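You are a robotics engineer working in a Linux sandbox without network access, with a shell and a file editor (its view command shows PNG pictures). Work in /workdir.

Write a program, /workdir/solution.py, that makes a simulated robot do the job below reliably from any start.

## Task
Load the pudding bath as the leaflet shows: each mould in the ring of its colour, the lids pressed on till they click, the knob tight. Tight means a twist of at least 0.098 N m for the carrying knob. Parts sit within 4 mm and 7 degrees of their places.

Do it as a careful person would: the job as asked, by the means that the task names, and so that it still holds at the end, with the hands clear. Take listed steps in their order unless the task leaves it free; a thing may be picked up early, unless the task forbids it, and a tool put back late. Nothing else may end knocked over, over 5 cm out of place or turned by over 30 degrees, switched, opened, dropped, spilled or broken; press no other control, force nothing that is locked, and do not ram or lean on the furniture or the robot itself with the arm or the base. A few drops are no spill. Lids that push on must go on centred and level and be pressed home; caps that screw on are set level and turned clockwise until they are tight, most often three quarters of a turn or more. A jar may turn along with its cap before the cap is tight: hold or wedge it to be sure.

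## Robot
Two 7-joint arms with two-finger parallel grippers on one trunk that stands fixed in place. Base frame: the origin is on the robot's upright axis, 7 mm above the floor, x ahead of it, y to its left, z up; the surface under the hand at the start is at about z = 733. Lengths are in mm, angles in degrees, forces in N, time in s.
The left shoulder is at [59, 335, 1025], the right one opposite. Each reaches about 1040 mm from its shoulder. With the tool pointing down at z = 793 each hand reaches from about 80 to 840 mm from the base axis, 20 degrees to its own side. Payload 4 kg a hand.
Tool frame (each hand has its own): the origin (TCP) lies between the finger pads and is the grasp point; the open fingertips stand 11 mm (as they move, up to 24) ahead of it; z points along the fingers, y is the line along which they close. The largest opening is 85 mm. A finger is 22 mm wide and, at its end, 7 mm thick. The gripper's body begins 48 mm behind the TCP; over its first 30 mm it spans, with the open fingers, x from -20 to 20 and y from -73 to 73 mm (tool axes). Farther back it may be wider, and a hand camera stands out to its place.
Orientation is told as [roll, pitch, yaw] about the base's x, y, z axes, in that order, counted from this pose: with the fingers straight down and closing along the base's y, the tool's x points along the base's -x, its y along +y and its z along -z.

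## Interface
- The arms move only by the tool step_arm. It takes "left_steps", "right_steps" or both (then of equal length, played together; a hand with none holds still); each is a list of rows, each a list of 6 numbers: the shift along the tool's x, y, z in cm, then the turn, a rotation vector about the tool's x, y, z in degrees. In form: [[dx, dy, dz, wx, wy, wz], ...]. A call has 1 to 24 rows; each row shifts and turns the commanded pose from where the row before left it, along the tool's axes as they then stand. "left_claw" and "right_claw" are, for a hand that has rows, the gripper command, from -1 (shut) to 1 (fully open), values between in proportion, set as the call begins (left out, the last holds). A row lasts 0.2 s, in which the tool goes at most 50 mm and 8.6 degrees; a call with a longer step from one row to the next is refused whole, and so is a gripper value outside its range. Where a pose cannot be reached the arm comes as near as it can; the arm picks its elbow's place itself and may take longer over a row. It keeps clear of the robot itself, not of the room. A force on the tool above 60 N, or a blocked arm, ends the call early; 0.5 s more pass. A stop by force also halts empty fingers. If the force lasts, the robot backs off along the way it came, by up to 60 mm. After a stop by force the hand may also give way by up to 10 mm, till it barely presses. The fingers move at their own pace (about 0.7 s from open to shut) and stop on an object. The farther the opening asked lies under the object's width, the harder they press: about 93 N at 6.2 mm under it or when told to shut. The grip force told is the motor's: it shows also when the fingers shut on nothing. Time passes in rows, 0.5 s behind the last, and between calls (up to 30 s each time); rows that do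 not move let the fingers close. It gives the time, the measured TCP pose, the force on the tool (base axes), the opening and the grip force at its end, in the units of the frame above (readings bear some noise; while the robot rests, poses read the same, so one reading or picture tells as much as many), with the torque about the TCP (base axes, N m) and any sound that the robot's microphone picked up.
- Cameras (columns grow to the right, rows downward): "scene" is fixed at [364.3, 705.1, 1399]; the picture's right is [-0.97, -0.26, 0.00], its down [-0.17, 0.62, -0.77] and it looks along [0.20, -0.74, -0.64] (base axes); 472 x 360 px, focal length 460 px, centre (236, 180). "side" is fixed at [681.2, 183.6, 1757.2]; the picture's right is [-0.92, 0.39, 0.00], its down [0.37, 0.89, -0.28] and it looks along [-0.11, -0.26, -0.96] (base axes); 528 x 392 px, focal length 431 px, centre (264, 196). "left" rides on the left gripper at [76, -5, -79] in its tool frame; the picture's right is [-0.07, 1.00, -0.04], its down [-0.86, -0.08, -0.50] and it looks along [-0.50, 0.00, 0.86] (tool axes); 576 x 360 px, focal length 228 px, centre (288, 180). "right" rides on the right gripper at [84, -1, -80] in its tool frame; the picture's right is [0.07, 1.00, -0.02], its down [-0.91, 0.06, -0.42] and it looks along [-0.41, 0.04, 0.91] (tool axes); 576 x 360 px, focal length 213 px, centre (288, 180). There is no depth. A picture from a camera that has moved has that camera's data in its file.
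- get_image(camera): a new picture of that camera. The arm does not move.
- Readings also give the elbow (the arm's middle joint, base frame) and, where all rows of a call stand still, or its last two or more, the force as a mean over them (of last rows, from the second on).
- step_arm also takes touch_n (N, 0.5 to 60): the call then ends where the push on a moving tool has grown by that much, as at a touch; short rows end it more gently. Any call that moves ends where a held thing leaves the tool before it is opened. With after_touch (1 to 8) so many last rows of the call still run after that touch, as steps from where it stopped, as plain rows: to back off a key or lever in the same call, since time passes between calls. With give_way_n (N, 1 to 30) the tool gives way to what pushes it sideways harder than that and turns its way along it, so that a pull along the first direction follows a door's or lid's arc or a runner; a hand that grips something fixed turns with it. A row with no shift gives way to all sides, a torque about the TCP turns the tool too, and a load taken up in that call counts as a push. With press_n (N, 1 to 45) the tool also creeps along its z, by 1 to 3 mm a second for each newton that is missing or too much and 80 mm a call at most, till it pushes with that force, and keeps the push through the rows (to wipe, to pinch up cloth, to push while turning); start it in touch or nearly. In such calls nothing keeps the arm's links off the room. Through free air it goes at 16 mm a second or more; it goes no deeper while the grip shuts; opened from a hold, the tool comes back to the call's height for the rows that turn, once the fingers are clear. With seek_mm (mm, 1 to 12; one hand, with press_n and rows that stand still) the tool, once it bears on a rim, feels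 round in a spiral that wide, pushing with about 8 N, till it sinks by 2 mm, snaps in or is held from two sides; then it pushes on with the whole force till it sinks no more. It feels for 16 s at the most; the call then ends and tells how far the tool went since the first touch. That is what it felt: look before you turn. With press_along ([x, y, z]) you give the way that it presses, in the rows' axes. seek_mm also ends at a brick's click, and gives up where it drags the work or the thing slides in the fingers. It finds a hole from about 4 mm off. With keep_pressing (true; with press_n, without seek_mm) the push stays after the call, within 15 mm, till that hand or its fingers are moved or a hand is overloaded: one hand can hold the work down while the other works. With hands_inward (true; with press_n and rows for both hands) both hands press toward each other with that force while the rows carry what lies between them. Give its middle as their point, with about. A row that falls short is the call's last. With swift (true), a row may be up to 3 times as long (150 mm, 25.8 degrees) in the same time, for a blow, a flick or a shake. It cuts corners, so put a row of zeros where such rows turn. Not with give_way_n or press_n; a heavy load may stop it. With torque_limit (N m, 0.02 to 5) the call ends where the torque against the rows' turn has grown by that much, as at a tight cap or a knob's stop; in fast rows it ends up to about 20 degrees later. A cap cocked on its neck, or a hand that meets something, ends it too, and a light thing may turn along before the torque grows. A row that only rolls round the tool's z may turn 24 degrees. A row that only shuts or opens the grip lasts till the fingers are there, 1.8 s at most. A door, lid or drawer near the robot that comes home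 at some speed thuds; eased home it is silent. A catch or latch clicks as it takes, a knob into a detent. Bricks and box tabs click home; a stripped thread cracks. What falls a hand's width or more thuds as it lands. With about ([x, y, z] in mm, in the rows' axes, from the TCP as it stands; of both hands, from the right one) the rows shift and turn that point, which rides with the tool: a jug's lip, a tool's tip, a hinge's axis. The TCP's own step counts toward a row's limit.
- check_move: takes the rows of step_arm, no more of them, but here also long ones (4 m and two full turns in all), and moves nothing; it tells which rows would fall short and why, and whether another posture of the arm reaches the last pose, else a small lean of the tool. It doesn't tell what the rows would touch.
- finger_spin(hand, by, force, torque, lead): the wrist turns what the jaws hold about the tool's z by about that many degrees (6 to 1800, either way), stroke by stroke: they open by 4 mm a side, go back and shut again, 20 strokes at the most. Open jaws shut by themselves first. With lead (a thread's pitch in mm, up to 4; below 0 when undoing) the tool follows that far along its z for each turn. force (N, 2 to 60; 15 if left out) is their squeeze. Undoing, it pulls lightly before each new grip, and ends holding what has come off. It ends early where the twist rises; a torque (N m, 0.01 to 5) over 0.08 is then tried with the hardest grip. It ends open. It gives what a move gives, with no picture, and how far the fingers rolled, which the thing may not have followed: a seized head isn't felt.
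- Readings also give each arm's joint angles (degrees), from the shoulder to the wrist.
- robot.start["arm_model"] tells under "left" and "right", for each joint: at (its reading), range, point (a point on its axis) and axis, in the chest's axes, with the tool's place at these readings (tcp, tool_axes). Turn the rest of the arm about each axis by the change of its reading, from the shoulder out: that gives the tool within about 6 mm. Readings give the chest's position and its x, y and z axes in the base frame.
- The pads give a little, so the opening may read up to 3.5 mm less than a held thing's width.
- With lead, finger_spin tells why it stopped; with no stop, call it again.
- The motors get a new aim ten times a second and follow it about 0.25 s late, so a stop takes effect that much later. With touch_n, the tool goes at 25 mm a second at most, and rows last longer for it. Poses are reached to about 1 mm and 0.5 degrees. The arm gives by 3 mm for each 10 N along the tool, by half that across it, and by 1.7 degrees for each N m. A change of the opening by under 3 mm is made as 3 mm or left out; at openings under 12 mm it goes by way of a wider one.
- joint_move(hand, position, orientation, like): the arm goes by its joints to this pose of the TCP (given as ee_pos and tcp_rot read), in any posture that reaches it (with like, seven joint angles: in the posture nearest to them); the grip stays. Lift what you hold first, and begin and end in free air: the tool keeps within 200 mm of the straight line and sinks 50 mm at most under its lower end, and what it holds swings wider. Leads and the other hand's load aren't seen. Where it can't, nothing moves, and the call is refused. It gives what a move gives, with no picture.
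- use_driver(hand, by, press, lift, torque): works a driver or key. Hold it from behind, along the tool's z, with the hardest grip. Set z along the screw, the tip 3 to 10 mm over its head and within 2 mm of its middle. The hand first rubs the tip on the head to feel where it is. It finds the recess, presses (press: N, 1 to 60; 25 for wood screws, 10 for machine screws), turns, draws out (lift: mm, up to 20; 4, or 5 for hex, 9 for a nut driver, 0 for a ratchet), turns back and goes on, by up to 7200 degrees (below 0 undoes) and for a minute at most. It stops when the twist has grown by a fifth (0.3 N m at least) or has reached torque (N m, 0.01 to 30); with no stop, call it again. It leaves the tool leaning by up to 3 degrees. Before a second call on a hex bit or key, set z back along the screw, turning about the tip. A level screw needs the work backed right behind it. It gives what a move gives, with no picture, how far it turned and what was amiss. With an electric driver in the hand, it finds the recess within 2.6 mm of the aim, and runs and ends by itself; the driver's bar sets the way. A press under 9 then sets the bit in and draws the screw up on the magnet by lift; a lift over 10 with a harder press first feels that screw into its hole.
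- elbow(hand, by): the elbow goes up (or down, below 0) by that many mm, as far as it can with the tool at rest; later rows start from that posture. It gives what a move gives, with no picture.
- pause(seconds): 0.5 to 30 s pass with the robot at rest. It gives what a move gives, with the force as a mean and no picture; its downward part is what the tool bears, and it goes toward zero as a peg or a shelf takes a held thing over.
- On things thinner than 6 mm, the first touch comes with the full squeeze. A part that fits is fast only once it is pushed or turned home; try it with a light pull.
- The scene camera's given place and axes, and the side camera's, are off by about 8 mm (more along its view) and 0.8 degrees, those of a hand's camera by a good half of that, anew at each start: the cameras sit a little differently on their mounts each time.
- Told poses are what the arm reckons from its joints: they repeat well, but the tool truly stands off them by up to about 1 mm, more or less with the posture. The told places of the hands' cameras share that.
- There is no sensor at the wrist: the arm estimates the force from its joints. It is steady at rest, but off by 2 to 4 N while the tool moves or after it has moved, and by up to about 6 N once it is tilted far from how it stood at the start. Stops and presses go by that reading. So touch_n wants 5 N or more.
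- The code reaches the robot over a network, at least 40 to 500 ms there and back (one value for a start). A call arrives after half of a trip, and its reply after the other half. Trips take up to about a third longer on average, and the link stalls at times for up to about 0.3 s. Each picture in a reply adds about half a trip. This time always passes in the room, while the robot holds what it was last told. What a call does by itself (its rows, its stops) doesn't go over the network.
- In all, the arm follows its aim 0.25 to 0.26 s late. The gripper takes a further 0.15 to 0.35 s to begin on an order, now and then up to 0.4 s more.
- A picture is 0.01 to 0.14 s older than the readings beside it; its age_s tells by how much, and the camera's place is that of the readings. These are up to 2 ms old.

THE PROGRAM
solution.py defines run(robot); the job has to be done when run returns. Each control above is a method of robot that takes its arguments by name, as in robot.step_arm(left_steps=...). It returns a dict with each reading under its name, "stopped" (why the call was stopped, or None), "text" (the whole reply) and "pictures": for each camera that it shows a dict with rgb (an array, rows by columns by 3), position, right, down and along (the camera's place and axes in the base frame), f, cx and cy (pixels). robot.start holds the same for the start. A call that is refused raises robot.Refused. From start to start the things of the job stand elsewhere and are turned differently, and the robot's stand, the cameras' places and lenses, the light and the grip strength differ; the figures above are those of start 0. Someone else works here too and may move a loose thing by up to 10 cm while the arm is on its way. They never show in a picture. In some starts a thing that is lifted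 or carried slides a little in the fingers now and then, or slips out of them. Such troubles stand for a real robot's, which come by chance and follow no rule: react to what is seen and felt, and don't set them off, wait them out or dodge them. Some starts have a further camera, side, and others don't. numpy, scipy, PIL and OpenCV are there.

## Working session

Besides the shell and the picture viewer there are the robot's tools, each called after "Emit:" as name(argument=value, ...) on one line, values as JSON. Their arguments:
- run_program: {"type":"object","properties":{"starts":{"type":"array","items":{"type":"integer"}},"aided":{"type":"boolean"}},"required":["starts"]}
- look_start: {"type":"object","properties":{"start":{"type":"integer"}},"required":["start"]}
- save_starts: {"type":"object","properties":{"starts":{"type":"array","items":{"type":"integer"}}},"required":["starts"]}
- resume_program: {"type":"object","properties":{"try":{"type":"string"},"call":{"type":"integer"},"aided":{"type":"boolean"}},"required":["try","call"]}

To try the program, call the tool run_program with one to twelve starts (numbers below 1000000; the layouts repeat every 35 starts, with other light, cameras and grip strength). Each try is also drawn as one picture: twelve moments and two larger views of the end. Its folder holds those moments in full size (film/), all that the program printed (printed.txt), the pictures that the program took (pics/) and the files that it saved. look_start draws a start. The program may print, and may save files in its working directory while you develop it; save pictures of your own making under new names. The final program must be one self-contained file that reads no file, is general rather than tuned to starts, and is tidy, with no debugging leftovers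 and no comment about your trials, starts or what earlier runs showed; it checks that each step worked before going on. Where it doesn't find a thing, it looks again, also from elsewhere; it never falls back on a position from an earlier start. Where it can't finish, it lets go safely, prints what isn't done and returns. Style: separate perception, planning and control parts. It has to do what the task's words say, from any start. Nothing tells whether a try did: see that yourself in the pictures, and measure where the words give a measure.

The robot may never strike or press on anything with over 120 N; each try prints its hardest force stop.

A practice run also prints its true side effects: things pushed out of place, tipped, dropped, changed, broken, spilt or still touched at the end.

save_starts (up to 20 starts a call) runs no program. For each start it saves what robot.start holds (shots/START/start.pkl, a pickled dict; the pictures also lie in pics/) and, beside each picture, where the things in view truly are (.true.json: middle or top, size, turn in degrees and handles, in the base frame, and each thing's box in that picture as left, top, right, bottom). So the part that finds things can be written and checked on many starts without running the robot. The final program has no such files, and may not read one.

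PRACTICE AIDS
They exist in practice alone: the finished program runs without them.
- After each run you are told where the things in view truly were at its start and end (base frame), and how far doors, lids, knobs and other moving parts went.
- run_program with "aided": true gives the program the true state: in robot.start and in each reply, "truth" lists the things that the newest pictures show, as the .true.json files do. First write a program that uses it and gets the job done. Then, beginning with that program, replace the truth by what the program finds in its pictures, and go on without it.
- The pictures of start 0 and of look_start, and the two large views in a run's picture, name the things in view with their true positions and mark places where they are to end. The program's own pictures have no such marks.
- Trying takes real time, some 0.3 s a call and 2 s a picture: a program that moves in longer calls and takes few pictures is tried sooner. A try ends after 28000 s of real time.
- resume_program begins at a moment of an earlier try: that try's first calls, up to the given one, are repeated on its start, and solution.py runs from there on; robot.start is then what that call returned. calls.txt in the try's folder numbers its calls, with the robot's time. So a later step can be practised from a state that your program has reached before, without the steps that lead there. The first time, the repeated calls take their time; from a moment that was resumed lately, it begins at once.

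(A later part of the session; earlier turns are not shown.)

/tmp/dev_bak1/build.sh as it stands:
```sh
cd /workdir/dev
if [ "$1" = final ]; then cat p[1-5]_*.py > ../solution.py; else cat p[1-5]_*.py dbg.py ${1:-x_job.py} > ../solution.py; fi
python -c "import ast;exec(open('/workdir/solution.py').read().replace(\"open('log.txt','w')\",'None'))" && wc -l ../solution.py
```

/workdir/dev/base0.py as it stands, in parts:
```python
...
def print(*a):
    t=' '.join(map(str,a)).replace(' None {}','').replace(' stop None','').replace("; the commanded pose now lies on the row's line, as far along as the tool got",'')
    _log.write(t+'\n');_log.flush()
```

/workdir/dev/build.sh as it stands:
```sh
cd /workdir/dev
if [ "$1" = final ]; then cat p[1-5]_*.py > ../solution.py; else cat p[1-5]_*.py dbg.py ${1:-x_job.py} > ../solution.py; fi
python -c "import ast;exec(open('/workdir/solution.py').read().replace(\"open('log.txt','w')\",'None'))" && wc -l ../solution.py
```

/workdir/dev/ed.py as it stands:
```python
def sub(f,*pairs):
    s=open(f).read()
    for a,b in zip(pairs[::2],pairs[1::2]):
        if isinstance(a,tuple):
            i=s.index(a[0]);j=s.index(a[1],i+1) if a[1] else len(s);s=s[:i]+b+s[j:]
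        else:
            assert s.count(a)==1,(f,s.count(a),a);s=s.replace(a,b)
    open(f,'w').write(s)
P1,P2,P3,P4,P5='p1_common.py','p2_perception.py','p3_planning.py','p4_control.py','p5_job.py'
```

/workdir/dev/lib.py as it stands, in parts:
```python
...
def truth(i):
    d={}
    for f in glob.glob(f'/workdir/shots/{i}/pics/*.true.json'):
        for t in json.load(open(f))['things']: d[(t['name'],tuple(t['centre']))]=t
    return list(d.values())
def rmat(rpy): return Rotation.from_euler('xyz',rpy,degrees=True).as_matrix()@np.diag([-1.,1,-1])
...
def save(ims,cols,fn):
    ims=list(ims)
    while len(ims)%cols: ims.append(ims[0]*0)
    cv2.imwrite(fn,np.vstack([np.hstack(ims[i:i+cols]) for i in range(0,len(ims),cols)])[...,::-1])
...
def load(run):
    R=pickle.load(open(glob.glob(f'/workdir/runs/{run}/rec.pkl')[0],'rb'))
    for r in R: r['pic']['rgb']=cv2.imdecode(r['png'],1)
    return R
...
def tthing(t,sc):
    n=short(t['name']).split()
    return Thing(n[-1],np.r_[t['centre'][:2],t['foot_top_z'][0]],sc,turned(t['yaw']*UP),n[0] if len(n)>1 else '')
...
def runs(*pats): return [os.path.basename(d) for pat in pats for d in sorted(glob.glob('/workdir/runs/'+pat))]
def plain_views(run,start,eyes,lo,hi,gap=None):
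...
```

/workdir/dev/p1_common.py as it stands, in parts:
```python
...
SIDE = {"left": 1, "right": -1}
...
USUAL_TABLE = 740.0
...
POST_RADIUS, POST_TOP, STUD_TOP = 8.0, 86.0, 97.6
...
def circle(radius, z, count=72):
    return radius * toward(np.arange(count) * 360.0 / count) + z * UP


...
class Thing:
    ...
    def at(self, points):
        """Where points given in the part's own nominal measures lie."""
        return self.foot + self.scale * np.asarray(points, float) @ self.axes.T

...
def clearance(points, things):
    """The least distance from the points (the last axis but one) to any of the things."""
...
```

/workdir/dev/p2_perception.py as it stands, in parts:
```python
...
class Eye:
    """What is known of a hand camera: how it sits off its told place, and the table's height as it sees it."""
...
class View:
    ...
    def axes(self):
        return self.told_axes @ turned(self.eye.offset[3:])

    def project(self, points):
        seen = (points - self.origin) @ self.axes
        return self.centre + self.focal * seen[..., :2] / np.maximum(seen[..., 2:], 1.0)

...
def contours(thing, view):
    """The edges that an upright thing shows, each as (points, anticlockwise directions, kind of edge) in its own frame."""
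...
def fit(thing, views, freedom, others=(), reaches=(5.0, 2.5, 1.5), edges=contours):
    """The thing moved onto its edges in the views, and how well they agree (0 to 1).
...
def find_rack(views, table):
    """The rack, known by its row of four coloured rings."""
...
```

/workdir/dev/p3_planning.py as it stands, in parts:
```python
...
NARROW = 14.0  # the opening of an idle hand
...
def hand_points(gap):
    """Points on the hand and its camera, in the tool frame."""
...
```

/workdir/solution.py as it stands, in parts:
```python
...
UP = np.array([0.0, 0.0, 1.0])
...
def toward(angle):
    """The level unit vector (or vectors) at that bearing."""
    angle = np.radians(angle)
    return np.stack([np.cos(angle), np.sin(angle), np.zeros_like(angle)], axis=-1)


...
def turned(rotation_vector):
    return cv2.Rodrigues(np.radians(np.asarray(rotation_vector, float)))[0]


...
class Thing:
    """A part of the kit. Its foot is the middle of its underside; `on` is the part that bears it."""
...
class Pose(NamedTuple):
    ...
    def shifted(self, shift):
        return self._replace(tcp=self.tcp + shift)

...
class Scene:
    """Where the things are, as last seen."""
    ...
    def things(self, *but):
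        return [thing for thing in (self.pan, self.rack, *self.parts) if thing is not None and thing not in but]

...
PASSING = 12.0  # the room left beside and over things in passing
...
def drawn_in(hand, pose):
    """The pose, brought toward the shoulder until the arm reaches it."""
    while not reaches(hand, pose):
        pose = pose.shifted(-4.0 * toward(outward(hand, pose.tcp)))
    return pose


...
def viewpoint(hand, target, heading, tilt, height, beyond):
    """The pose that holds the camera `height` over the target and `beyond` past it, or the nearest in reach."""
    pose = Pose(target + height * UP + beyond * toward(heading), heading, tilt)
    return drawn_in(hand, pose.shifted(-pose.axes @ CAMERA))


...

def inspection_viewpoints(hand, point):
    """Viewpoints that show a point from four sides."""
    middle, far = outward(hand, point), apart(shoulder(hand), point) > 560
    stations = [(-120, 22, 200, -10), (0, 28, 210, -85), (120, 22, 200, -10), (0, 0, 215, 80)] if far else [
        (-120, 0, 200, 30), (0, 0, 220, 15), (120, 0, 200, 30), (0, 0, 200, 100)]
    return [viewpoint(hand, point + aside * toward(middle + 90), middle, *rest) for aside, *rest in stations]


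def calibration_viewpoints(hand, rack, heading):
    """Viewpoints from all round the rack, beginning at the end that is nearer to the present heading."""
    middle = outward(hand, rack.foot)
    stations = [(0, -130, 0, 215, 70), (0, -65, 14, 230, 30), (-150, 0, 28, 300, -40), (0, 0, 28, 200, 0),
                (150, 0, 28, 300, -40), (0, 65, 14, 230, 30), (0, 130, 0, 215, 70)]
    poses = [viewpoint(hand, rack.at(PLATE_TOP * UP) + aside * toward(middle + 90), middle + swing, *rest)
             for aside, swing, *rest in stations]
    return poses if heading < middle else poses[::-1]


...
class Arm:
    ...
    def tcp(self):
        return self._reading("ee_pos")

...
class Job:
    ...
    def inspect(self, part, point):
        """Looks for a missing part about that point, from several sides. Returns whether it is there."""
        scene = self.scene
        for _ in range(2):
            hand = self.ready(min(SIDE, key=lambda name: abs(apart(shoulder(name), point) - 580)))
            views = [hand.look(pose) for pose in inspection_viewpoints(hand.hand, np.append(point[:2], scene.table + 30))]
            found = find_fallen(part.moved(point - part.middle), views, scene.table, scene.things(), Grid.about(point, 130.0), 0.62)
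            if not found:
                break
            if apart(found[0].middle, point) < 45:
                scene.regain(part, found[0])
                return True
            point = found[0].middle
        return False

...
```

```bash
cd /workdir/dev && cat > c125.py <<'E'
from lib import *
ims=[]
for run,st,a,b in (('051_start125',125,44,63),('051_start133',133,46,65)):
    eyes={k:Eye() for k in SIDE}
    vs=plain_views(run,st,eyes,1,a);cv_=plain_views(run,st,eyes,a+1,b)
    rack=find_rack(vs,USUAL_TABLE)
    print(st,rack.foot.round(),round(rack.yaw,1),round(rack.scale,3),[ (t['centre'],t['yaw'],t['foot_top_z']) for t in truth(st) if t['name']=='mould rack'])
    for v in cv_:
        r,ag=fit(rack,[v],np.eye(6)[[0,1,2,5]],[rack],(14.,9.,5.,2.5));print('  ',v.n,r.foot.round(),round(r.yaw,1),round(ag,2))
        im=v.raw.copy()
        for c in contours(rack,v):
            for q in v.project(rack.at(c[0])): cv2.circle(im,tuple(np.rint(q).astype(int)),1,(255,0,255),-1)
        ims.append(cv2.resize(im,(384,240)))
    ims.append(cv2.resize(vs[4].raw.copy(),(384,240)))
save(ims,4,'/workdir/dev/o.png')
E
python c125.py
```

```text
125 [729.  10. 740.] -87.5 0.937 [([739.0, 4.0, 785.0], -87.0, [738.0, 832.0])]
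   48 [734.  -2. 740.] -87.4 0.99
   51 [732.   5. 740.] -87.4 0.99
   53 [738.  14. 740.] -87.2 0.96
   56 [732.  23. 739.] -90.4 0.25
   58 [729.  20. 742.] -90.7 0.27
   61 [753.  20. 658.] -88.0 0.34
   63 [736.  13. 745.] -90.7 0.25
133 [793.  22. 740.] -84.3 1.03 [([789.0, 29.0, 783.0], -84.0, [734.0, 832.0])]
   50 [797.  36. 731.] -84.1 0.96
   53 [800.  27. 733.] -84.3 1.0
   55 [789.  16. 732.] -84.3 0.98
   58 [804.  21. 734.] -86.4 0.26
   60 [806.  24. 731.] -86.3 0.26
   63 [801.  23. 733.] -81.7 0.39
   65 [812.  17. 731.] -93.8 0.16
```

View /workdir/dev/o.png

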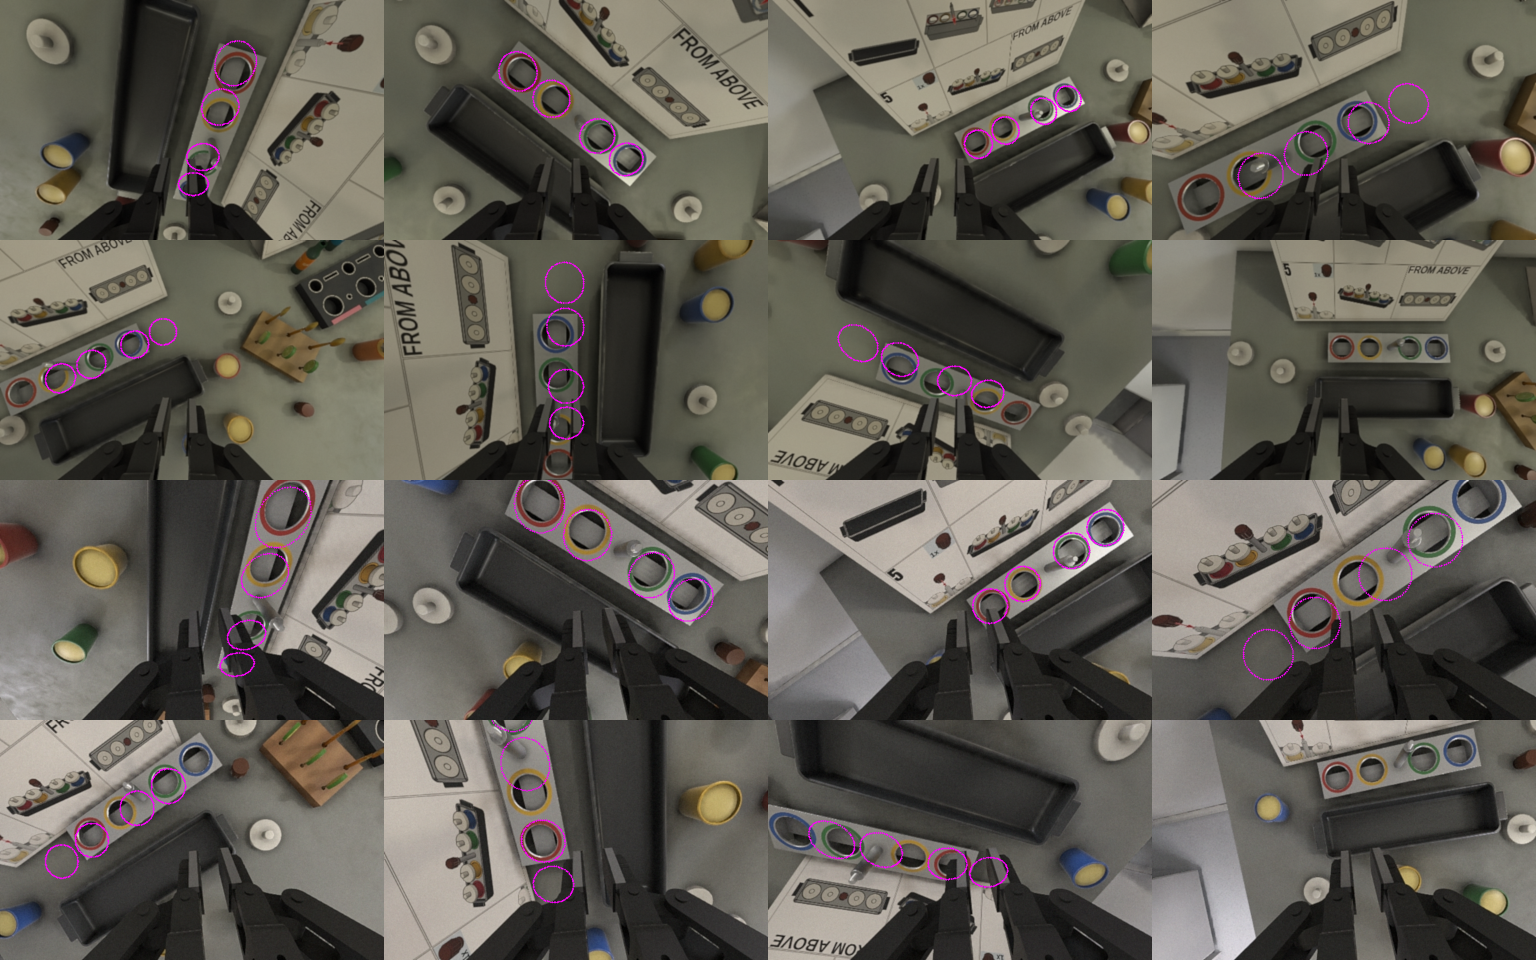

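```bash
cd /workdir/dev && cat /workdir/runs/0{3,4,5}*/printed.txt | grep -i mishap | sed -E 's/(red|green|blue|yellow) mould/mould/' | sort | uniq -c | sort -rn | head -30
cat > c126.py <<'E'
from lib import *
out=[]
for run in runs('04[4-6]*','051*'):
    st=int(run.split('start')[1])
    if not os.path.exists(f'/workdir/shots/{st}/start.pkl'): continue
    t=[t for t in truth(st) if t['name']=='mould rack']
    if not t: continue
    t=t[0];sc=(t['foot_top_z'][1]-t['foot_top_z'][0])/STUD_TOP;rack=tthing(t,sc)
    s0=pickle.load(open(f'/workdir/shots/{st}/start.pkl','rb'))
    js=[j for j in sorted(glob.glob(f'/workdir/runs/{run}/pics/*.json')) if not os.path.basename(j).startswith('000')][16:23]
    cl=[]
    for j in js:
        h=os.path.basename(j)[:-5].split('_',1)[1];c=json.load(open(j));p=s0['pictures'][h]
        A=lambda c:Rotation.from_matrix(np.array([c['right'],c['down'],c['along']],float).T).as_matrix()
        M=A(c)@A(p).T;axes=M@rmat(s0[h+'_tcp_rot']);tcp=np.array(c['position'])+M@(np.array(s0[h+'_ee_pos'])-p['position'])
        cl.append(float(clearance(tcp+hand_points(NARROW)@axes.T,[rack])))
    print(run,np.round(cl))
E
python c126.py
```

```text
     41 Mishap: the mould slipped out of the fingers.
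     22 Mishap: the lid slipped out of the fingers.
     22 Mishap: the lid of the mould did not click.
     20 Mishap: the knob slipped out of the fingers.
     18 Mishap: the left hand was stopped on its way.
     14 Mishap: no lid is to be seen.
     13 Mishap: the rack slipped out of the fingers.
     10 Mishap: no hand can get at the fallen knob.
      9 Mishap: the right hand was stopped on its way.
      8 Mishap: the views of the rack do not agree.
      8 Mishap: no mould is to be seen.
      8 Mishap: no hand can move the mould.
      6 Mishap: the fingers met something over the knob.
      3 Mishap: the mould is not where it was.
      3 Mishap: no hand can get at the fallen lid.
      2 Mishap: the lid is not where it was.
      2 Mishap: the knob has not come down tight.
      2 Mishap: the fingers met something over the mould.
      2 Mishap: the fingers did not get hold of the lid.
      1 Mishap: the rack does not go into the pan.
      1 Mishap: the mould is not where it should be.
      1 Mishap: the mould found nothing to rest on.
      1 Mishap: the lid found nothing to rest on.
      1 Mishap: the lid did not come to stand.
      1 Mishap: the knob is not where it was.
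      1 Mishap: the knob found nothing to rest on.
      1 Mishap: the knob does not sit on the rack.
      1 Mishap: the fingers did not get hold of the mould.
      1 Mishap: the fingers did not get hold of the knob.
      1 Mishap: no knob is to be seen.
044_start142 [ 38.  40. 100.   8. 100.  42.  39.]
046_start61 [ 62.  44. 100.   4. 100.  42.  64.]
051_start125 [ 57.  48. 100.  21. 100.  48.  59.]
051_start127 [ 52.  48. 100.  16. 100.  49.  52.]
051_start133 [ 86.  69. 100.  11. 100.  66.  86.]
051_start136 [ 66.  56. 100.  22. 100.  58.  66.]
```

```bash
cd /workdir/dev && cp ../solution.py /workdir/dev/solution_051.py.txt && cat ed.py && python - <<'E'
from ed import *
sub(P3,'''(-150, 0, 28, 300, -40), (0, 0, 28, 200, 0),''','''(-150, 0, 28, 300, -40), (0, 0, 28, 220, 0),''')
sub(P3,'''def inspection_viewpoints(hand, point):
    """Viewpoints that show a point from four sides."""
''','''def kept_clear(scene, hand, pose):
    """The pose, raised until the empty hand is clear of the things."""
    while clearance(pose.tcp + hand_points(NARROW) @ pose.axes.T, scene.things()) < PASSING:
        pose = drawn_in(hand, pose.shifted(4.0 * UP))
    return pose


def inspection_viewpoints(scene, hand, point):
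    """Viewpoints that show a point from four sides."""
''')
sub(P3,'''    return [viewpoint(hand, point + aside * toward(middle + 90), middle, *rest) for aside, *rest in stations]
''','''    return [kept_clear(scene, hand, viewpoint(hand, point + aside * toward(middle + 90), middle, *rest))
            for aside, *rest in stations]
''')
sub(P5,'''inspection_viewpoints(hand.hand, np.append''','''inspection_viewpoints(scene, hand.hand, np.append''')
E
grep -n "inspection_viewpoints" *.py | cut -c1-190; sh build.sh final; diff solution_051.py.txt ../solution.py
python - <<'E'
import sys;sys.path.insert(0,'/workdir/dev')
from lib import *
s=Scene();s.rack=Thing('rack',np.array([640.,20,746]),1.0,turned(-90*UP));s.pan=Thing('pan',np.array([640.,20,740]),1.0,turned(-90*UP))
for p in ([640,-100,770],[690,130,770],[700,0,770],[500,100,770]):
    print([q.tcp.round().tolist() for q in inspection_viewpoints(s,'left',np.array(p,float))])
E
```

```text
def sub(f,*pairs):
    s=open(f).read()
    for a,b in zip(pairs[::2],pairs[1::2]):
        if isinstance(a,tuple):
            i=s.index(a[0]);j=s.index(a[1],i+1) if a[1] else len(s);s=s[:i]+b+s[j:]
        else:
            assert s.count(a)==1,(f,s.count(a),a);s=s.replace(a,b)
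    open(f,'w').write(s)
P1,P2,P3,P4,P5='p1_common.py','p2_perception.py','p3_planning.py','p4_control.py','p5_job.py'
p3_planning.py:326:def inspection_viewpoints(scene, hand, point):
p5_job.py:82:            views = [hand.look(pose) for pose in inspection_viewpoints(scene, hand.hand, np.append(point[:2], scene.table + 30))]
1972 ../solution.py
1264c1264,1271
< def inspection_viewpoints(hand, point):
---
> def kept_clear(scene, hand, pose):
>     """The pose, raised until the empty hand is clear of the things."""
>     while clearance(pose.tcp + hand_points(NARROW) @ pose.axes.T, scene.things()) < PASSING:
>         pose = drawn_in(hand, pose.shifted(4.0 * UP))
>     return pose
> 
> 
> def inspection_viewpoints(scene, hand, point):
1269c1276,1277
<     return [viewpoint(hand, point + aside * toward(middle + 90), middle, *rest) for aside, *rest in stations]
---
>     return [kept_clear(scene, hand, viewpoint(hand, point + aside * toward(middle + 90), middle, *rest))
>             for aside, *rest in stations]
1275c1283
<     stations = [(0, -130, 0, 215, 70), (0, -65, 14, 230, 30), (-150, 0, 28, 300, -40), (0, 0, 28, 200, 0),
---
>     stations = [(0, -130, 0, 215, 70), (0, -65, 14, 230, 30), (-150, 0, 28, 300, -40), (0, 0, 28, 220, 0),
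1692c1700
<             views = [hand.look(pose) for pose in inspection_viewpoints(hand.hand, np.append(point[:2], scene.table + 30))]
---
>             views = [hand.look(pose) for pose in inspection_viewpoints(scene, hand.hand, np.append(point[:2], scene.table + 30))]
[[525.0, -164.0, 866.0], [545.0, -29.0, 872.0], [669.0, 29.0, 866.0], [614.0, -81.0, 905.0]]
[[601.0, 33.0, 866.0], [578.0, 166.0, 872.0], [676.0, 261.0, 866.0], [690.0, 130.0, 905.0]]
[[596.0, -81.0, 866.0], [595.0, 55.0, 872.0], [708.0, 131.0, 866.0], [675.0, 13.0, 905.0]]
[[399.0, 18.0, 890.0], [443.0, 131.0, 910.0], [512.0, 229.0, 890.0], [518.0, 91.0, 890.0]]
```

Emit:
run_program(starts=[125,133,61,100,101,102,103,104,137,138,139,160])

```text
start 125: the program ran to its end; ended at 1105 s after 569 calls; force stops 0; side effects: none; picture: runs/053_start125/film.png
truly, at the start (base frame, mm): black iron pan middle [624.0, 18.0, 758.0], turned -88.0 degrees; mould rack middle [739.0, 4.0, 785.0], turned -87.0 degrees; red pudding mould middle [616.0, -199.0, 763.0], turned 66.0 degrees; yellow pudding mould middle [496.0, -169.0, 763.0], turned -118.0 degrees; green pudding mould middle [447.0, 196.0, 763.0], turned 129.0 degrees; blue pudding mould middle [508.0, -82.0, 763.0], turned -122.0 degrees; mould lid middle [710.0, 358.0, 751.0], turned 175.0 degrees; mould lid middle [673.0, 255.0, 751.0], turned 105.0 degrees; mould lid middle [749.0, -279.0, 751.0], turned 160.0 degrees; mould lid middle [468.0, 78.0, 751.0], turned 32.0 degrees; carrying knob middle [461.0, -324.0, 752.0], turned 158.0 degrees; lime pick middle [592.0, -324.0, 773.0], turned -55.0 degrees; lime pick middle [547.0, -354.0, 773.0], turned -55.0 degrees; lime pick middle [638.0, -291.0, 773.0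], turned -55.0 degrees; tasting spoon middle [623.0, -367.0, 786.0], turned -55.0 degrees; tasting spoon middle [669.0, -334.0, 786.0], turned -55.0 degrees
truly, at the end (base frame, mm): black iron pan middle [624.0, 18.0, 758.0], turned -88.0 degrees; mould rack middle [623.0, 17.0, 791.0], turned -89.0 degrees; red pudding mould middle [620.0, 132.0, 775.0], turned 143.0 degrees; yellow pudding mould middle [622.0, 65.0, 775.0], turned -93.0 degrees; green pudding mould middle [625.0, -31.0, 775.0], turned 105.0 degrees; blue pudding mould middle [626.0, -98.0, 775.0], turned -112.0 degrees; mould lid middle [626.0, -98.0, 806.0], turned 135.0 degrees; mould lid middle [620.0, 132.0, 806.0], turned 93.0 degrees; mould lid middle [625.0, -31.0, 806.0], turned 146.0 degrees; mould lid middle [622.0, 65.0, 806.0], turned 25.0 degrees; carrying knob middle [623.0, 17.0, 840.0], turned -136.0 degrees; lime pick middle [547.0, -354.0, 773.0], turned -55.0 degrees; tasting spoon middle [577.0, -399.0, 786.0], turned -55.0 degrees; orange pudding pot middle [514.0, -531.0, 766.0], turned -35.0 degrees; lime pick middle [592.0, -324.0, 773.0], turned -55.0 degrees; tasting spoon middle [623.0, -367.0, 786.0], turned -55.0 degrees
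The pudding bath is loaded.

start 133: the program ran to its end; ended at 1084 s after 503 calls; force stops 0; side effects: none; picture: runs/053_start133/film.png
truly, at the start (base frame, mm): black iron pan middle [676.0, 24.0, 754.0], turned -86.0 degrees; mould rack middle [789.0, 29.0, 783.0], turned -84.0 degrees; red pudding mould middle [445.0, 46.0, 759.0], turned 15.0 degrees; yellow pudding mould middle [569.0, 43.0, 759.0], turned -157.0 degrees; green pudding mould middle [515.0, -106.0, 759.0], turned 47.0 degrees; blue pudding mould middle [727.0, 280.0, 759.0], turned 65.0 degrees; mould lid middle [552.0, 214.0, 747.0], turned 128.0 degrees; mould lid middle [483.0, 276.0, 747.0], turned 25.0 degrees; mould lid middle [639.0, -208.0, 747.0], turned 84.0 degrees; mould lid middle [853.0, -272.0, 747.0], turned 20.0 degrees; carrying knob middle [771.0, -222.0, 748.0], turned 126.0 degrees; lime pick middle [667.0, -334.0, 768.0], turned -76.0 degrees; tasting spoon middle [678.0, -387.0, 781.0], turned -76.0 degrees; lime pick middle [719.0, -323.0, 768.0], turned -76.0 degrees; orange pudding pot middle [590.0, -497.0, 760.0], turned -93.0 degrees; tasting spoon middle [732.0, -374.0, 781.0], turned -76.0 degrees
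truly, at the end (base frame, mm): black iron pan middle [676.0, 24.0, 754.0], turned -87.0 degrees; mould rack middle [676.0, 24.0, 789.0], turned -87.0 degrees; red pudding mould middle [669.0, 144.0, 772.0], turned 26.0 degrees; yellow pudding mould middle [674.0, 75.0, 772.0], turned -171.0 degrees; green pudding mould middle [679.0, -26.0, 772.0], turned 63.0 degrees; blue pudding mould middle [684.0, -96.0, 772.0], turned 58.0 degrees; mould lid middle [669.0, 144.0, 805.0], turned 119.0 degrees; mould lid middle [674.0, 75.0, 805.0], turned -10.0 degrees; mould lid middle [679.0, -26.0, 805.0], turned 110.0 degrees; mould lid middle [684.0, -96.0, 805.0], turned 59.0 degrees; carrying knob middle [676.0, 24.0, 840.0], turned -49.0 degrees; orange pudding pot middle [590.0, -497.0, 760.0], turned -93.0 degrees; lime pick middle [667.0, -334.0, 768.0], turned -76.0 degrees; tasting spoon middle [678.0, -387.0, 781.0], turned -76.0 degrees; lime pick middle [719.0, -323.0, 768.0], turned -76.0 degrees; tasting spoon middle [732.0, -374.0, 781.0], turned -76.0 degrees
The pudding bath is loaded.

start 61: the program ran to its end; ended at 1017 s after 483 calls; force stops 0; side effects: none; picture: runs/053_start61/film.png
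truly, at the start (base frame, mm): black iron pan middle [662.0, 33.0, 766.0], turned -90.0 degrees; mould rack middle [774.0, 49.0, 795.0], turned -87.0 degrees; red pudding mould middle [569.0, -19.0, 772.0], turned 138.0 degrees; yellow pudding mould middle [428.0, -76.0, 772.0], turned -133.0 degrees; green pudding mould middle [382.0, 105.0, 772.0], turned 48.0 degrees; blue pudding mould middle [563.0, 73.0, 772.0], turned 50.0 degrees; mould lid middle [860.0, -197.0, 759.0], turned 114.0 degrees; mould lid middle [468.0, 9.0, 759.0], turned 6.0 degrees; mould lid middle [511.0, -238.0, 759.0], turned 12.0 degrees; mould lid middle [754.0, -234.0, 759.0], turned -26.0 degrees; carrying knob middle [445.0, 208.0, 760.0], turned -167.0 degrees; lime pick middle [575.0, -369.0, 781.0], turned -41.0 degrees; lime pick middle [615.0, -324.0, 781.0], turned -41.0 degrees; lime pick middle [652.0, -282.0, 781.0], turned -41.0 degrees; tasting spoon middle [653.0, -360.0, 794.0], turned -41.0 degrees; tasting spoon middle [616.0, -402.0, 794.0], turned -41.0 degrees
truly, at the end (base frame, mm): black iron pan middle [662.0, 33.0, 766.0], turned -90.0 degrees; mould rack middle [662.0, 34.0, 801.0], turned -90.0 degrees; red pudding mould middle [661.0, 154.0, 785.0], turned 150.0 degrees; yellow pudding mould middle [661.0, 84.0, 785.0], turned -124.0 degrees; green pudding mould middle [662.0, -17.0, 785.0], turned 46.0 degrees; blue pudding mould middle [664.0, -86.0, 785.0], turned 51.0 degrees; mould lid middle [662.0, -17.0, 817.0], turned 122.0 degrees; mould lid middle [661.0, 154.0, 817.0], turned 28.0 degrees; mould lid middle [664.0, -86.0, 817.0], turned 13.0 degrees; mould lid middle [661.0, 84.0, 817.0], turned 109.0 degrees; carrying knob middle [662.0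, 34.0, 852.0], turned 28.0 degrees; lime pick middle [575.0, -369.0, 781.0], turned -41.0 degrees; tasting spoon middle [616.0, -402.0, 794.0], turned -41.0 degrees; orange pudding pot middle [549.0, -534.0, 770.0], turned -34.0 degrees; lime pick middle [615.0, -324.0, 781.0], turned -41.0 degrees; tasting spoon middle [653.0, -360.0, 794.0], turned -41.0 degrees
The pudding bath is loaded.

start 100: the program ran to its end; ended at 854 s after 426 calls; force stops 0; side effects: none; picture: runs/053_start100/film.png
truly, at the start (base frame, mm): black iron pan middle [639.0, 10.0, 758.0], turned -93.0 degrees; mould rack middle [751.0, 26.0, 787.0], turned -88.0 degrees; red pudding mould middle [341.0, -68.0, 763.0], turned 176.0 degrees; yellow pudding mould middle [377.0, 51.0, 763.0], turned 67.0 degrees; green pudding mould middle [530.0, 197.0, 763.0], turned -61.0 degrees; blue pudding mould middle [664.0, 251.0, 763.0], turned 74.0 degrees; mould lid middle [715.0, -213.0, 751.0], turned 62.0 degrees; mould lid middle [498.0, 109.0, 751.0], turned -162.0 degrees; mould lid middle [462.0, -167.0, 751.0], turned 117.0 degrees; mould lid middle [556.0, -264.0, 751.0], turned -73.0 degrees; carrying knob middle [550.0, 40.0, 752.0], turned 100.0 degrees; lime pick middle [579.0, -375.0, 772.0], turned -88.0 degrees; lime pick middle [632.0, -375.0, 772.0], turned -88.0 degrees; tasting spoon middle [579.0, -429.0, 785.0], turned -88.0 degrees; tasting spoon middle [635.0, -427.0, 785.0], turned -88.0 degrees; orange pudding pot middle [452.0, -490.0, 763.0], turned -75.0 degrees
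truly, at the end (base frame, mm): black iron pan middle [639.0, 10.0, 758.0], turned -93.0 degrees; mould rack middle [639.0, 10.0, 792.0], turned -94.0 degrees; red pudding mould middle [646.0, 127.0, 776.0], turned -154.0 degrees; yellow pudding mould middle [643.0, 59.0, 776.0], turned 61.0 degrees; green pudding mould middle [636.0, -39.0, 776.0], turned -85.0 degrees; blue pudding mould middle [632.0, -107.0, 776.0], turned 36.0 degrees; mould lid middle [643.0, 59.0, 808.0], turned 95.0 degrees; mould lid middle [646.0, 127.0, 808.0], turned -162.0 degrees; mould lid middle [636.0, -39.0, 808.0], turned 123.0 degrees; mould lid middle [632.0, -107.0, 808.0], turned -62.0 degrees; carrying knob middle [639.0, 10.0, 842.0], turned -170.0 degrees; orange pudding pot middle [452.0, -490.0, 763.0], turned -75.0 degrees; tasting spoon middle [579.0, -429.0, 785.0], turned -88.0 degrees; lime pick middle [579.0, -375.0, 772.0], turned -88.0 degrees; lime pick middle [632.0, -375.0, 772.0], turned -88.0 degrees; tasting spoon middle [635.0, -427.0, 785.0], turned -88.0 degrees
The pudding bath is loaded.

start 101: the program ran to its end; ended at 1150 s after 548 calls; force stops 0; side effects: none; picture: runs/053_start101/film.png
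truly, at the start (base frame, mm): black iron pan middle [611.0, -20.0, 750.0], turned -69.0 degrees; mould rack middle [747.0, 13.0, 777.0], turned 97.0 degrees; red pudding mould middle [642.0, 221.0, 754.0], turned 16.0 degrees; yellow pudding mould middle [504.0, -77.0, 754.0], turned -134.0 degrees; green pudding mould middle [435.0, -146.0, 754.0], turned 76.0 degrees; blue pudding mould middle [445.0, 19.0, 754.0], turned -179.0 degrees; mould lid middle [371.0, 86.0, 743.0], turned -44.0 degrees; mould lid middle [450.0, 181.0, 743.0], turned 72.0 degrees; mould lid middle [571.0, -322.0, 743.0], turned 14.0 degrees; mould lid middle [721.0, -255.0, 743.0], turned -163.0 degrees; carrying knob middle [650.0, -338.0, 744.0], turned 144.0 degrees; lime pick middle [590.0, -429.0, 765.0], turned -71.0 degrees; lime pick middle [642.0, -413.0, 765.0], turned -71.0 degrees; tasting spoon middle [605.0, -481.0, 778.0], turned -71.0 degrees; lime pick middle [695.0, -395.0, 765.0], turned -71.0 degrees; tasting spoon middle [659.0, -463.0, 778.0], turned -71.0 degrees
truly, at the end (base frame, mm): black iron pan middle [611.0, -20.0, 750.0], turned -69.0 degrees; mould rack middle [610.0, -21.0, 782.0], turned -70.0 degrees; red pudding mould middle [570.0, 85.0, 767.0], turned -1.0 degrees; yellow pudding mould middle [594.0, 25.0, 767.0], turned -124.0 degrees; green pudding mould middle [627.0, -66.0, 767.0], turned 111.0 degrees; blue pudding mould middle [651.0, -126.0, 767.0], turned -159.0 degrees; mould lid middle [594.0, 25.0, 797.0], turned -34.0 degrees; mould lid middle [570.0, 85.0, 797.0], turned 65.0 degrees; mould lid middle [651.0, -126.0, 797.0], turned 33.0 degrees; mould lid middle [627.0, -66.0, 797.0], turned -167.0 degrees; carrying knob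 middle [610.0, -21.0, 831.0], turned 151.0 degrees; lime pick middle [590.0, -429.0, 765.0], turned -71.0 degrees; tasting spoon middle [605.0, -481.0, 778.0], turned -71.0 degrees; lime pick middle [642.0, -413.0, 765.0], turned -71.0 degrees; orange pudding pot middle [550.0, -586.0, 756.0], turned -68.0 degrees; tasting spoon middle [659.0, -463.0, 778.0], turned -71.0 degrees
Mishap: the views of the rack do not agree.
The pudding bath is loaded.

start 102: the program ran to its end; ended at 935 s after 521 calls; force stops 0; side effects: none; picture: runs/053_start102/film.png
truly, at the start (base frame, mm): black iron pan middle [595.0, 131.0, 755.0], turned -79.0 degrees; mould rack middle [727.0, 142.0, 781.0], turned -93.0 degrees; red pudding mould middle [413.0, 241.0, 759.0], turned -70.0 degrees; yellow pudding mould middle [390.0, 46.0, 759.0], turned 106.0 degrees; green pudding mould middle [478.0, -84.0, 759.0], turned -82.0 degrees; blue pudding mould middle [499.0, 23.0, 759.0], turned -63.0 degrees; mould lid middle [414.0, -45.0, 748.0], turned 153.0 degrees; mould lid middle [411.0, 316.0, 748.0], turned 106.0 degrees; mould lid middle [730.0, -151.0, 748.0], turned 11.0 degrees; mould lid middle [593.0, -148.0, 748.0], turned 76.0 degrees; carrying knob middle [475.0, 126.0, 749.0], turned 98.0 degrees; lime pick middle [542.0, -237.0, 769.0], turned -112.0 degrees; lime pick middle [592.0, -257.0, 769.0], turned -112.0 degrees; tasting spoon middle [522.0, -286.0, 781.0], turned -112.0 degrees; tasting spoon middle [572.0, -306.0, 781.0], turned -112.0 degrees; lime pick middle [641.0, -277.0, 769.0], turned -112.0 degrees
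truly, at the end (base frame, mm): black iron pan middle [595.0, 131.0, 755.0], turned -79.0 degrees; mould rack middle [595.0, 131.0, 787.0], turned -79.0 degrees; red pudding mould middle [573.0, 238.0, 771.0], turned -72.0 degrees; yellow pudding mould middle [587.0, 176.0, 771.0], turned 109.0 degrees; green pudding mould middle [605.0, 86.0, 771.0], turned -78.0 degrees; blue pudding mould middle [617.0, 24.0, 771.0], turned -62.0 degrees; mould lid middle [587.0, 176.0, 801.0], turned 156.0 degrees; mould lid middle [573.0, 238.0, 801.0], turned 104.0 degrees; mould lid middle [617.0, 24.0, 801.0], turned 43.0 degrees; mould lid middle [605.0, 86.0, 801.0], turned 114.0 degrees; carrying knob middle [595.0, 131.0, 833.0], turned 107.0 degrees; orange pudding pot middle [473.0, -464.0, 762.0], turned -54.0 degrees; tasting spoon middle [522.0, -286.0, 781.0], turned -112.0 degrees; pink pudding pot middle [496.0, -528.0, 762.0], turned -103.0 degrees; tasting spoon middle [572.0, -306.0, 781.0], turned -112.0 degrees; spoon caddy middle [582.0, -281.0, 745.0], turned -112.0 degrees
The pudding bath is loaded.

start 103: the program ran to its end; ended at 898 s after 472 calls; force stops 0; side effects: none; picture: runs/053_start103/film.png
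truly, at the start (base frame, mm): black iron pan middle [606.0, 82.0, 757.0], turned -97.0 degrees; mould rack middle [729.0, 68.0, 787.0], turned -88.0 degrees; red pudding mould middle [716.0, 272.0, 763.0], turned 33.0 degrees; yellow pudding mould middle [329.0, 17.0, 763.0], turned 151.0 degrees; green pudding mould middle [383.0, 119.0, 763.0], turned -43.0 degrees; blue pudding mould middle [435.0, 45.0, 763.0], turned 0.0 degrees; mould lid middle [517.0, 201.0, 750.0], turned -174.0 degrees; mould lid middle [548.0, 359.0, 750.0], turned -168.0 degrees; mould lid middle [875.0, -203.0, 750.0], turned -60.0 degrees; mould lid middle [628.0, -150.0, 750.0], turned -22.0 degrees; carrying knob middle [749.0, -168.0, 751.0], turned -76.0 degrees; lime pick middle [510.0, -275.0, 771.0], turned -76.0 degrees; lime pick middle [563.0, -262.0, 771.0], turned -76.0 degrees; tasting spoon middle [523.0, -324.0, 783.0], turned -76.0 degrees; lime pick middle [616.0, -249.0, 771.0], turned -76.0 degrees; tasting spoon middle [576.0, -311.0, 783.0], turned -76.0 degrees
truly, at the end (base frame, mm): black iron pan middle [606.0, 82.0, 757.0], turned -97.0 degrees; mould rack middle [606.0, 82.0, 793.0], turned -97.0 degrees; red pudding mould middle [621.0, 202.0, 776.0], turned -11.0 degrees; yellow pudding mould middle [614.0, 132.0, 776.0], turned 150.0 degrees; green pudding mould middle [600.0, 32.0, 776.0], turned -53.0 degrees; blue pudding mould middle [592.0, -39.0, 776.0], turned -1.0 degrees; mould lid middle [621.0, 202.0, 808.0], turned -168.0 degrees; mould lid middle [614.0, 132.0, 808.0], turned 142.0 degrees; mould lid middle [592.0, -39.0, 808.0], turned -51.0 degrees; mould lid middle [600.0, 32.0, 808.0], turned -19.0 degrees; carrying knob middle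 [606.0, 82.0, 844.0], turned -132.0 degrees; tasting spoon middle [523.0, -324.0, 783.0], turned -76.0 degrees; orange pudding pot middle [493.0, -450.0, 762.0], turned -42.0 degrees; lime pick middle [510.0, -275.0, 771.0], turned -76.0 degrees; tasting spoon middle [576.0, -311.0, 783.0], turned -76.0 degrees; lime pick middle [563.0, -262.0, 771.0], turned -76.0 degrees
The pudding bath is loaded.

start 104: the program ran to its end; ended at 781 s after 408 calls; force stops 0; side effects: none; picture: runs/053_start104/film.png
truly, at the start (base frame, mm): black iron pan middle [661.0, -3.0, 761.0], turned 89.0 degrees; mould rack middle [775.0, 87.0, 789.0], turned -88.0 degrees; red pudding mould middle [441.0, -185.0, 766.0], turned 26.0 degrees; yellow pudding mould middle [476.0, 39.0, 766.0], turned -85.0 degrees; green pudding mould middle [626.0, 218.0, 766.0], turned 115.0 degrees; blue pudding mould middle [656.0, 330.0, 766.0], turned -130.0 degrees; mould lid middle [808.0, -266.0, 754.0], turned 64.0 degrees; mould lid middle [418.0, 316.0, 754.0], turned 84.0 degrees; mould lid middle [522.0, -32.0, 754.0], turned 85.0 degrees; mould lid middle [567.0, -163.0, 754.0], turned 11.0 degrees; carrying knob middle [547.0, 91.0, 755.0], turned 85.0 degrees; lime pick middle [565.0, -301.0, 775.0], turned -79.0 degrees; lime pick middle [618.0, -290.0, 775.0], turned -78.0 degrees; tasting spoon middle [576.0, -350.0, 787.0], turned -79.0 degrees; tasting spoon middle [629.0, -340.0, 787.0], turned -79.0 degrees; lime pick middle [672.0, -279.0, 775.0], turned -79.0 degrees
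truly, at the end (base frame, mm): black iron pan middle [661.0, -4.0, 761.0], turned 89.0 degrees; mould rack middle [661.0, -3.0, 795.0], turned -91.0 degrees; red pudding mould middle [662.0, 114.0, 779.0], turned 60.0 degrees; yellow pudding mould middle [662.0, 45.0, 779.0], turned -90.0 degrees; green pudding mould middle [661.0, -53.0, 779.0], turned 92.0 degrees; blue pudding mould middle [660.0, -120.0, 779.0], turned -179.0 degrees; mould lid middle [661.0, -53.0, 810.0], turned 93.0 degrees; mould lid middle [660.0, -120.0, 810.0], turned 57.0 degrees; mould lid middle [662.0, 114.0, 810.0], turned 103.0 degrees; mould lid middle [662.0, 45.0, 810.0], turned 3.0 degrees; carrying knob middle [661.0, -3.0, 845.0], turned 88.0 degrees; orange pudding pot middle [534.0, -450.0, 765.0], turned -93.0 degrees; lime pick middle [565.0, -301.0, 775.0], turned -79.0 degrees; tasting spoon middle [629.0, -340.0, 787.0], turned -79.0 degrees; lime pick middle [618.0, -290.0, 775.0], turned -78.0 degrees; pink pudding pot middle [554.0, -570.0, 765.0], turned -76.0 degrees
The pudding bath is loaded.

start 137: the program ran to its end; ended at 974 s after 463 calls; force stops 0; side effects: none; picture: runs/053_start137/film.png
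truly, at the start (base frame, mm): black iron pan middle [595.0, 131.0, 755.0], turned -79.0 degrees; mould rack middle [727.0, 142.0, 781.0], turned -93.0 degrees; red pudding mould middle [413.0, 241.0, 759.0], turned -70.0 degrees; yellow pudding mould middle [390.0, 46.0, 759.0], turned 106.0 degrees; green pudding mould middle [478.0, -84.0, 759.0], turned -82.0 degrees; blue pudding mould middle [499.0, 23.0, 759.0], turned -63.0 degrees; mould lid middle [414.0, -45.0, 748.0], turned 153.0 degrees; mould lid middle [411.0, 316.0, 748.0], turned 106.0 degrees; mould lid middle [730.0, -151.0, 748.0], turned 11.0 degrees; mould lid middle [593.0, -148.0, 748.0], turned 76.0 degrees; carrying knob middle [475.0, 126.0, 749.0], turned 98.0 degrees; lime pick middle [542.0, -237.0, 769.0], turned -112.0 degrees; tasting spoon middle [522.0, -286.0, 781.0], turned -112.0 degrees; lime pick middle [592.0, -257.0, 769.0], turned -112.0 degrees; tasting spoon middle [572.0, -306.0, 781.0], turned -112.0 degrees; lime pick middle [641.0, -277.0, 769.0], turned -112.0 degrees
truly, at the end (base frame, mm): black iron pan middle [595.0, 131.0, 755.0], turned -79.0 degrees; mould rack middle [593.0, 131.0, 787.0], turned -79.0 degrees; red pudding mould middle [572.0, 238.0, 771.0], turned -74.0 degrees; yellow pudding mould middle [585.0, 176.0, 771.0], turned 108.0 degrees; green pudding mould middle [602.0, 86.0, 771.0], turned -79.0 degrees; blue pudding mould middle [615.0, 25.0, 771.0], turned -64.0 degrees; mould lid middle [585.0, 176.0, 801.0], turned 156.0 degrees; mould lid middle [572.0, 238.0, 801.0], turned 103.0 degrees; mould lid middle [615.0, 25.0, 801.0], turned 32.0 degrees; mould lid middle [602.0, 86.0, 801.0], turned 113.0 degrees; carrying knob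 middle [593.0, 131.0, 833.0], turned 107.0 degrees; orange pudding pot middle [473.0, -464.0, 762.0], turned -54.0 degrees; tasting spoon middle [522.0, -286.0, 781.0], turned -112.0 degrees; pink pudding pot middle [496.0, -528.0, 762.0], turned -103.0 degrees; tasting spoon middle [572.0, -306.0, 781.0], turned -112.0 degrees; lime pick middle [542.0, -237.0, 769.0], turned -112.0 degrees
Mishap: the views of the rack do not agree.
The pudding bath is loaded.

start 138: the program ran to its end; ended at 850 s after 454 calls; force stops 0; side effects: none; picture: runs/053_start138/film.png
truly, at the start (base frame, mm): black iron pan middle [606.0, 82.0, 757.0], turned -97.0 degrees; mould rack middle [729.0, 68.0, 787.0], turned -88.0 degrees; red pudding mould middle [716.0, 272.0, 763.0], turned 33.0 degrees; yellow pudding mould middle [329.0, 17.0, 763.0], turned 151.0 degrees; green pudding mould middle [383.0, 119.0, 763.0], turned -43.0 degrees; blue pudding mould middle [435.0, 45.0, 763.0], turned 0.0 degrees; mould lid middle [517.0, 201.0, 750.0], turned -174.0 degrees; mould lid middle [548.0, 359.0, 750.0], turned -168.0 degrees; mould lid middle [875.0, -203.0, 750.0], turned -60.0 degrees; mould lid middle [628.0, -150.0, 750.0], turned -22.0 degrees; carrying knob middle [749.0, -168.0, 751.0], turned -76.0 degrees; lime pick middle [510.0, -275.0, 771.0], turned -76.0 degrees; lime pick middle [563.0, -262.0, 771.0], turned -76.0 degrees; tasting spoon middle [523.0, -324.0, 783.0], turned -76.0 degrees; lime pick middle [616.0, -249.0, 771.0], turned -76.0 degrees; tasting spoon middle [576.0, -311.0, 783.0], turned -76.0 degrees
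truly, at the end (base frame, mm): black iron pan middle [606.0, 82.0, 757.0], turned -97.0 degrees; mould rack middle [606.0, 82.0, 793.0], turned -97.0 degrees; red pudding mould middle [620.0, 202.0, 776.0], turned -22.0 degrees; yellow pudding mould middle [612.0, 133.0, 776.0], turned 140.0 degrees; green pudding mould middle [599.0, 32.0, 776.0], turned -53.0 degrees; blue pudding mould middle [592.0, -37.0, 776.0], turned -3.0 degrees; mould lid middle [620.0, 202.0, 808.0], turned -169.0 degrees; mould lid middle [612.0, 133.0, 808.0], turned 152.0 degrees; mould lid middle [592.0, -37.0, 808.0], turned -51.0 degrees; mould lid middle [599.0, 32.0, 808.0], turned 21.0 degrees; carrying knob middle [606.0, 82.0, 844.0], turned -133.0 degrees; tasting spoon middle [523.0, -324.0, 783.0], turned -76.0 degrees; orange pudding pot middle [493.0, -450.0, 762.0], turned -42.0 degrees; lime pick middle [510.0, -275.0, 771.0], turned -76.0 degrees; tasting spoon middle [576.0, -311.0, 783.0], turned -76.0 degrees; lime pick middle [563.0, -262.0, 771.0], turned -76.0 degrees
The pudding bath is loaded.

start 139: the program ran to its end; ended at 996 s after 498 calls; force stops 0; side effects: none; picture: runs/053_start139/film.png
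truly, at the start (base frame, mm): black iron pan middle [661.0, -3.0, 761.0], turned 89.0 degrees; mould rack middle [775.0, 87.0, 789.0], turned -88.0 degrees; red pudding mould middle [441.0, -185.0, 766.0], turned 26.0 degrees; yellow pudding mould middle [476.0, 39.0, 766.0], turned -85.0 degrees; green pudding mould middle [626.0, 218.0, 766.0], turned 115.0 degrees; blue pudding mould middle [656.0, 330.0, 766.0], turned -130.0 degrees; mould lid middle [808.0, -266.0, 754.0], turned 64.0 degrees; mould lid middle [418.0, 316.0, 754.0], turned 84.0 degrees; mould lid middle [522.0, -32.0, 754.0], turned 85.0 degrees; mould lid middle [567.0, -163.0, 754.0], turned 11.0 degrees; carrying knob middle [547.0, 91.0, 755.0], turned 85.0 degrees; lime pick middle [565.0, -301.0, 775.0], turned -79.0 degrees; lime pick middle [618.0, -290.0, 775.0], turned -78.0 degrees; tasting spoon middle [576.0, -350.0, 787.0], turned -79.0 degrees; tasting spoon middle [629.0, -340.0, 787.0], turned -79.0 degrees; lime pick middle [672.0, -279.0, 775.0], turned -79.0 degrees
truly, at the end (base frame, mm): black iron pan middle [661.0, -3.0, 761.0], turned 89.0 degrees; mould rack middle [661.0, -4.0, 795.0], turned -91.0 degrees; red pudding mould middle [663.0, 113.0, 779.0], turned 55.0 degrees; yellow pudding mould middle [663.0, 46.0, 779.0], turned -91.0 degrees; green pudding mould middle [661.0, -53.0, 779.0], turned 81.0 degrees; blue pudding mould middle [660.0, -121.0, 779.0], turned 180.0 degrees; mould lid middle [661.0, -53.0, 810.0], turned 89.0 degrees; mould lid middle [660.0, -121.0, 810.0], turned 55.0 degrees; mould lid middle [663.0, 113.0, 810.0], turned 104.0 degrees; mould lid middle [663.0, 46.0, 810.0], turned 32.0 degrees; carrying knob middle [661.0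, -4.0, 845.0], turned 87.0 degrees; orange pudding pot middle [534.0, -450.0, 765.0], turned -93.0 degrees; lime pick middle [565.0, -301.0, 775.0], turned -79.0 degrees; tasting spoon middle [629.0, -340.0, 787.0], turned -79.0 degrees; lime pick middle [618.0, -290.0, 775.0], turned -78.0 degrees; pink pudding pot middle [554.0, -570.0, 765.0], turned -76.0 degrees
The pudding bath is loaded.

start 160: the program ran to its end; ended at 1219 s after 492 calls; force stops 0; side effects: none; picture: runs/053_start160/film.png
truly, at the start (base frame, mm): black iron pan middle [624.0, 18.0, 758.0], turned -88.0 degrees; mould rack middle [739.0, 4.0, 785.0], turned -87.0 degrees; red pudding mould middle [616.0, -199.0, 763.0], turned 66.0 degrees; yellow pudding mould middle [496.0, -169.0, 763.0], turned -118.0 degrees; green pudding mould middle [447.0, 196.0, 763.0], turned 129.0 degrees; blue pudding mould middle [508.0, -82.0, 763.0], turned -122.0 degrees; mould lid middle [710.0, 358.0, 751.0], turned 175.0 degrees; mould lid middle [673.0, 255.0, 751.0], turned 105.0 degrees; mould lid middle [749.0, -279.0, 751.0], turned 160.0 degrees; mould lid middle [468.0, 78.0, 751.0], turned 32.0 degrees; carrying knob middle [461.0, -324.0, 752.0], turned 158.0 degrees; lime pick middle [547.0, -354.0, 773.0], turned -55.0 degrees; lime pick middle [592.0, -324.0, 773.0], turned -55.0 degrees; lime pick middle [638.0, -291.0, 773.0], turned -55.0 degrees; tasting spoon middle [577.0, -399.0, 786.0], turned -55.0 degrees; tasting spoon middle [623.0, -367.0, 786.0], turned -55.0 degrees
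truly, at the end (base frame, mm): black iron pan middle [624.0, 18.0, 758.0], turned -88.0 degrees; mould rack middle [624.0, 17.0, 791.0], turned -89.0 degrees; red pudding mould middle [620.0, 132.0, 775.0], turned 54.0 degrees; yellow pudding mould middle [622.0, 65.0, 775.0], turned -92.0 degrees; green pudding mould middle [625.0, -32.0, 775.0], turned 105.0 degrees; blue pudding mould middle [627.0, -97.0, 775.0], turned -111.0 degrees; mould lid middle [627.0, -97.0, 806.0], turned 136.0 degrees; mould lid middle [620.0, 132.0, 806.0], turned 94.0 degrees; mould lid middle [625.0, -32.0, 806.0], turned 147.0 degrees; mould lid middle [622.0, 65.0, 806.0], turned 27.0 degrees; carrying knob middle [624.0, 17.0, 840.0], turned -125.0 degrees; lime pick middle [547.0, -354.0, 773.0], turned -55.0 degrees; tasting spoon middle [577.0, -399.0, 786.0], turned -55.0 degrees; orange pudding pot middle [514.0, -531.0, 766.0], turned -35.0 degrees; lime pick middle [592.0, -324.0, 773.0], turned -55.0 degrees; tasting spoon middle [623.0, -367.0, 786.0], turned -55.0 degrees
The pudding bath is loaded.
```

Emit:
save_starts(starts=[101,137])

```text
shots/101: start.pkl, pics/000_scene.true.json, pics/000_right.true.json, pics/000_left.true.json, pics/000_side.true.json
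shots/137: start.pkl, pics/000_scene.true.json, pics/000_right.true.json, pics/000_left.true.json, pics/000_side.true.json
```

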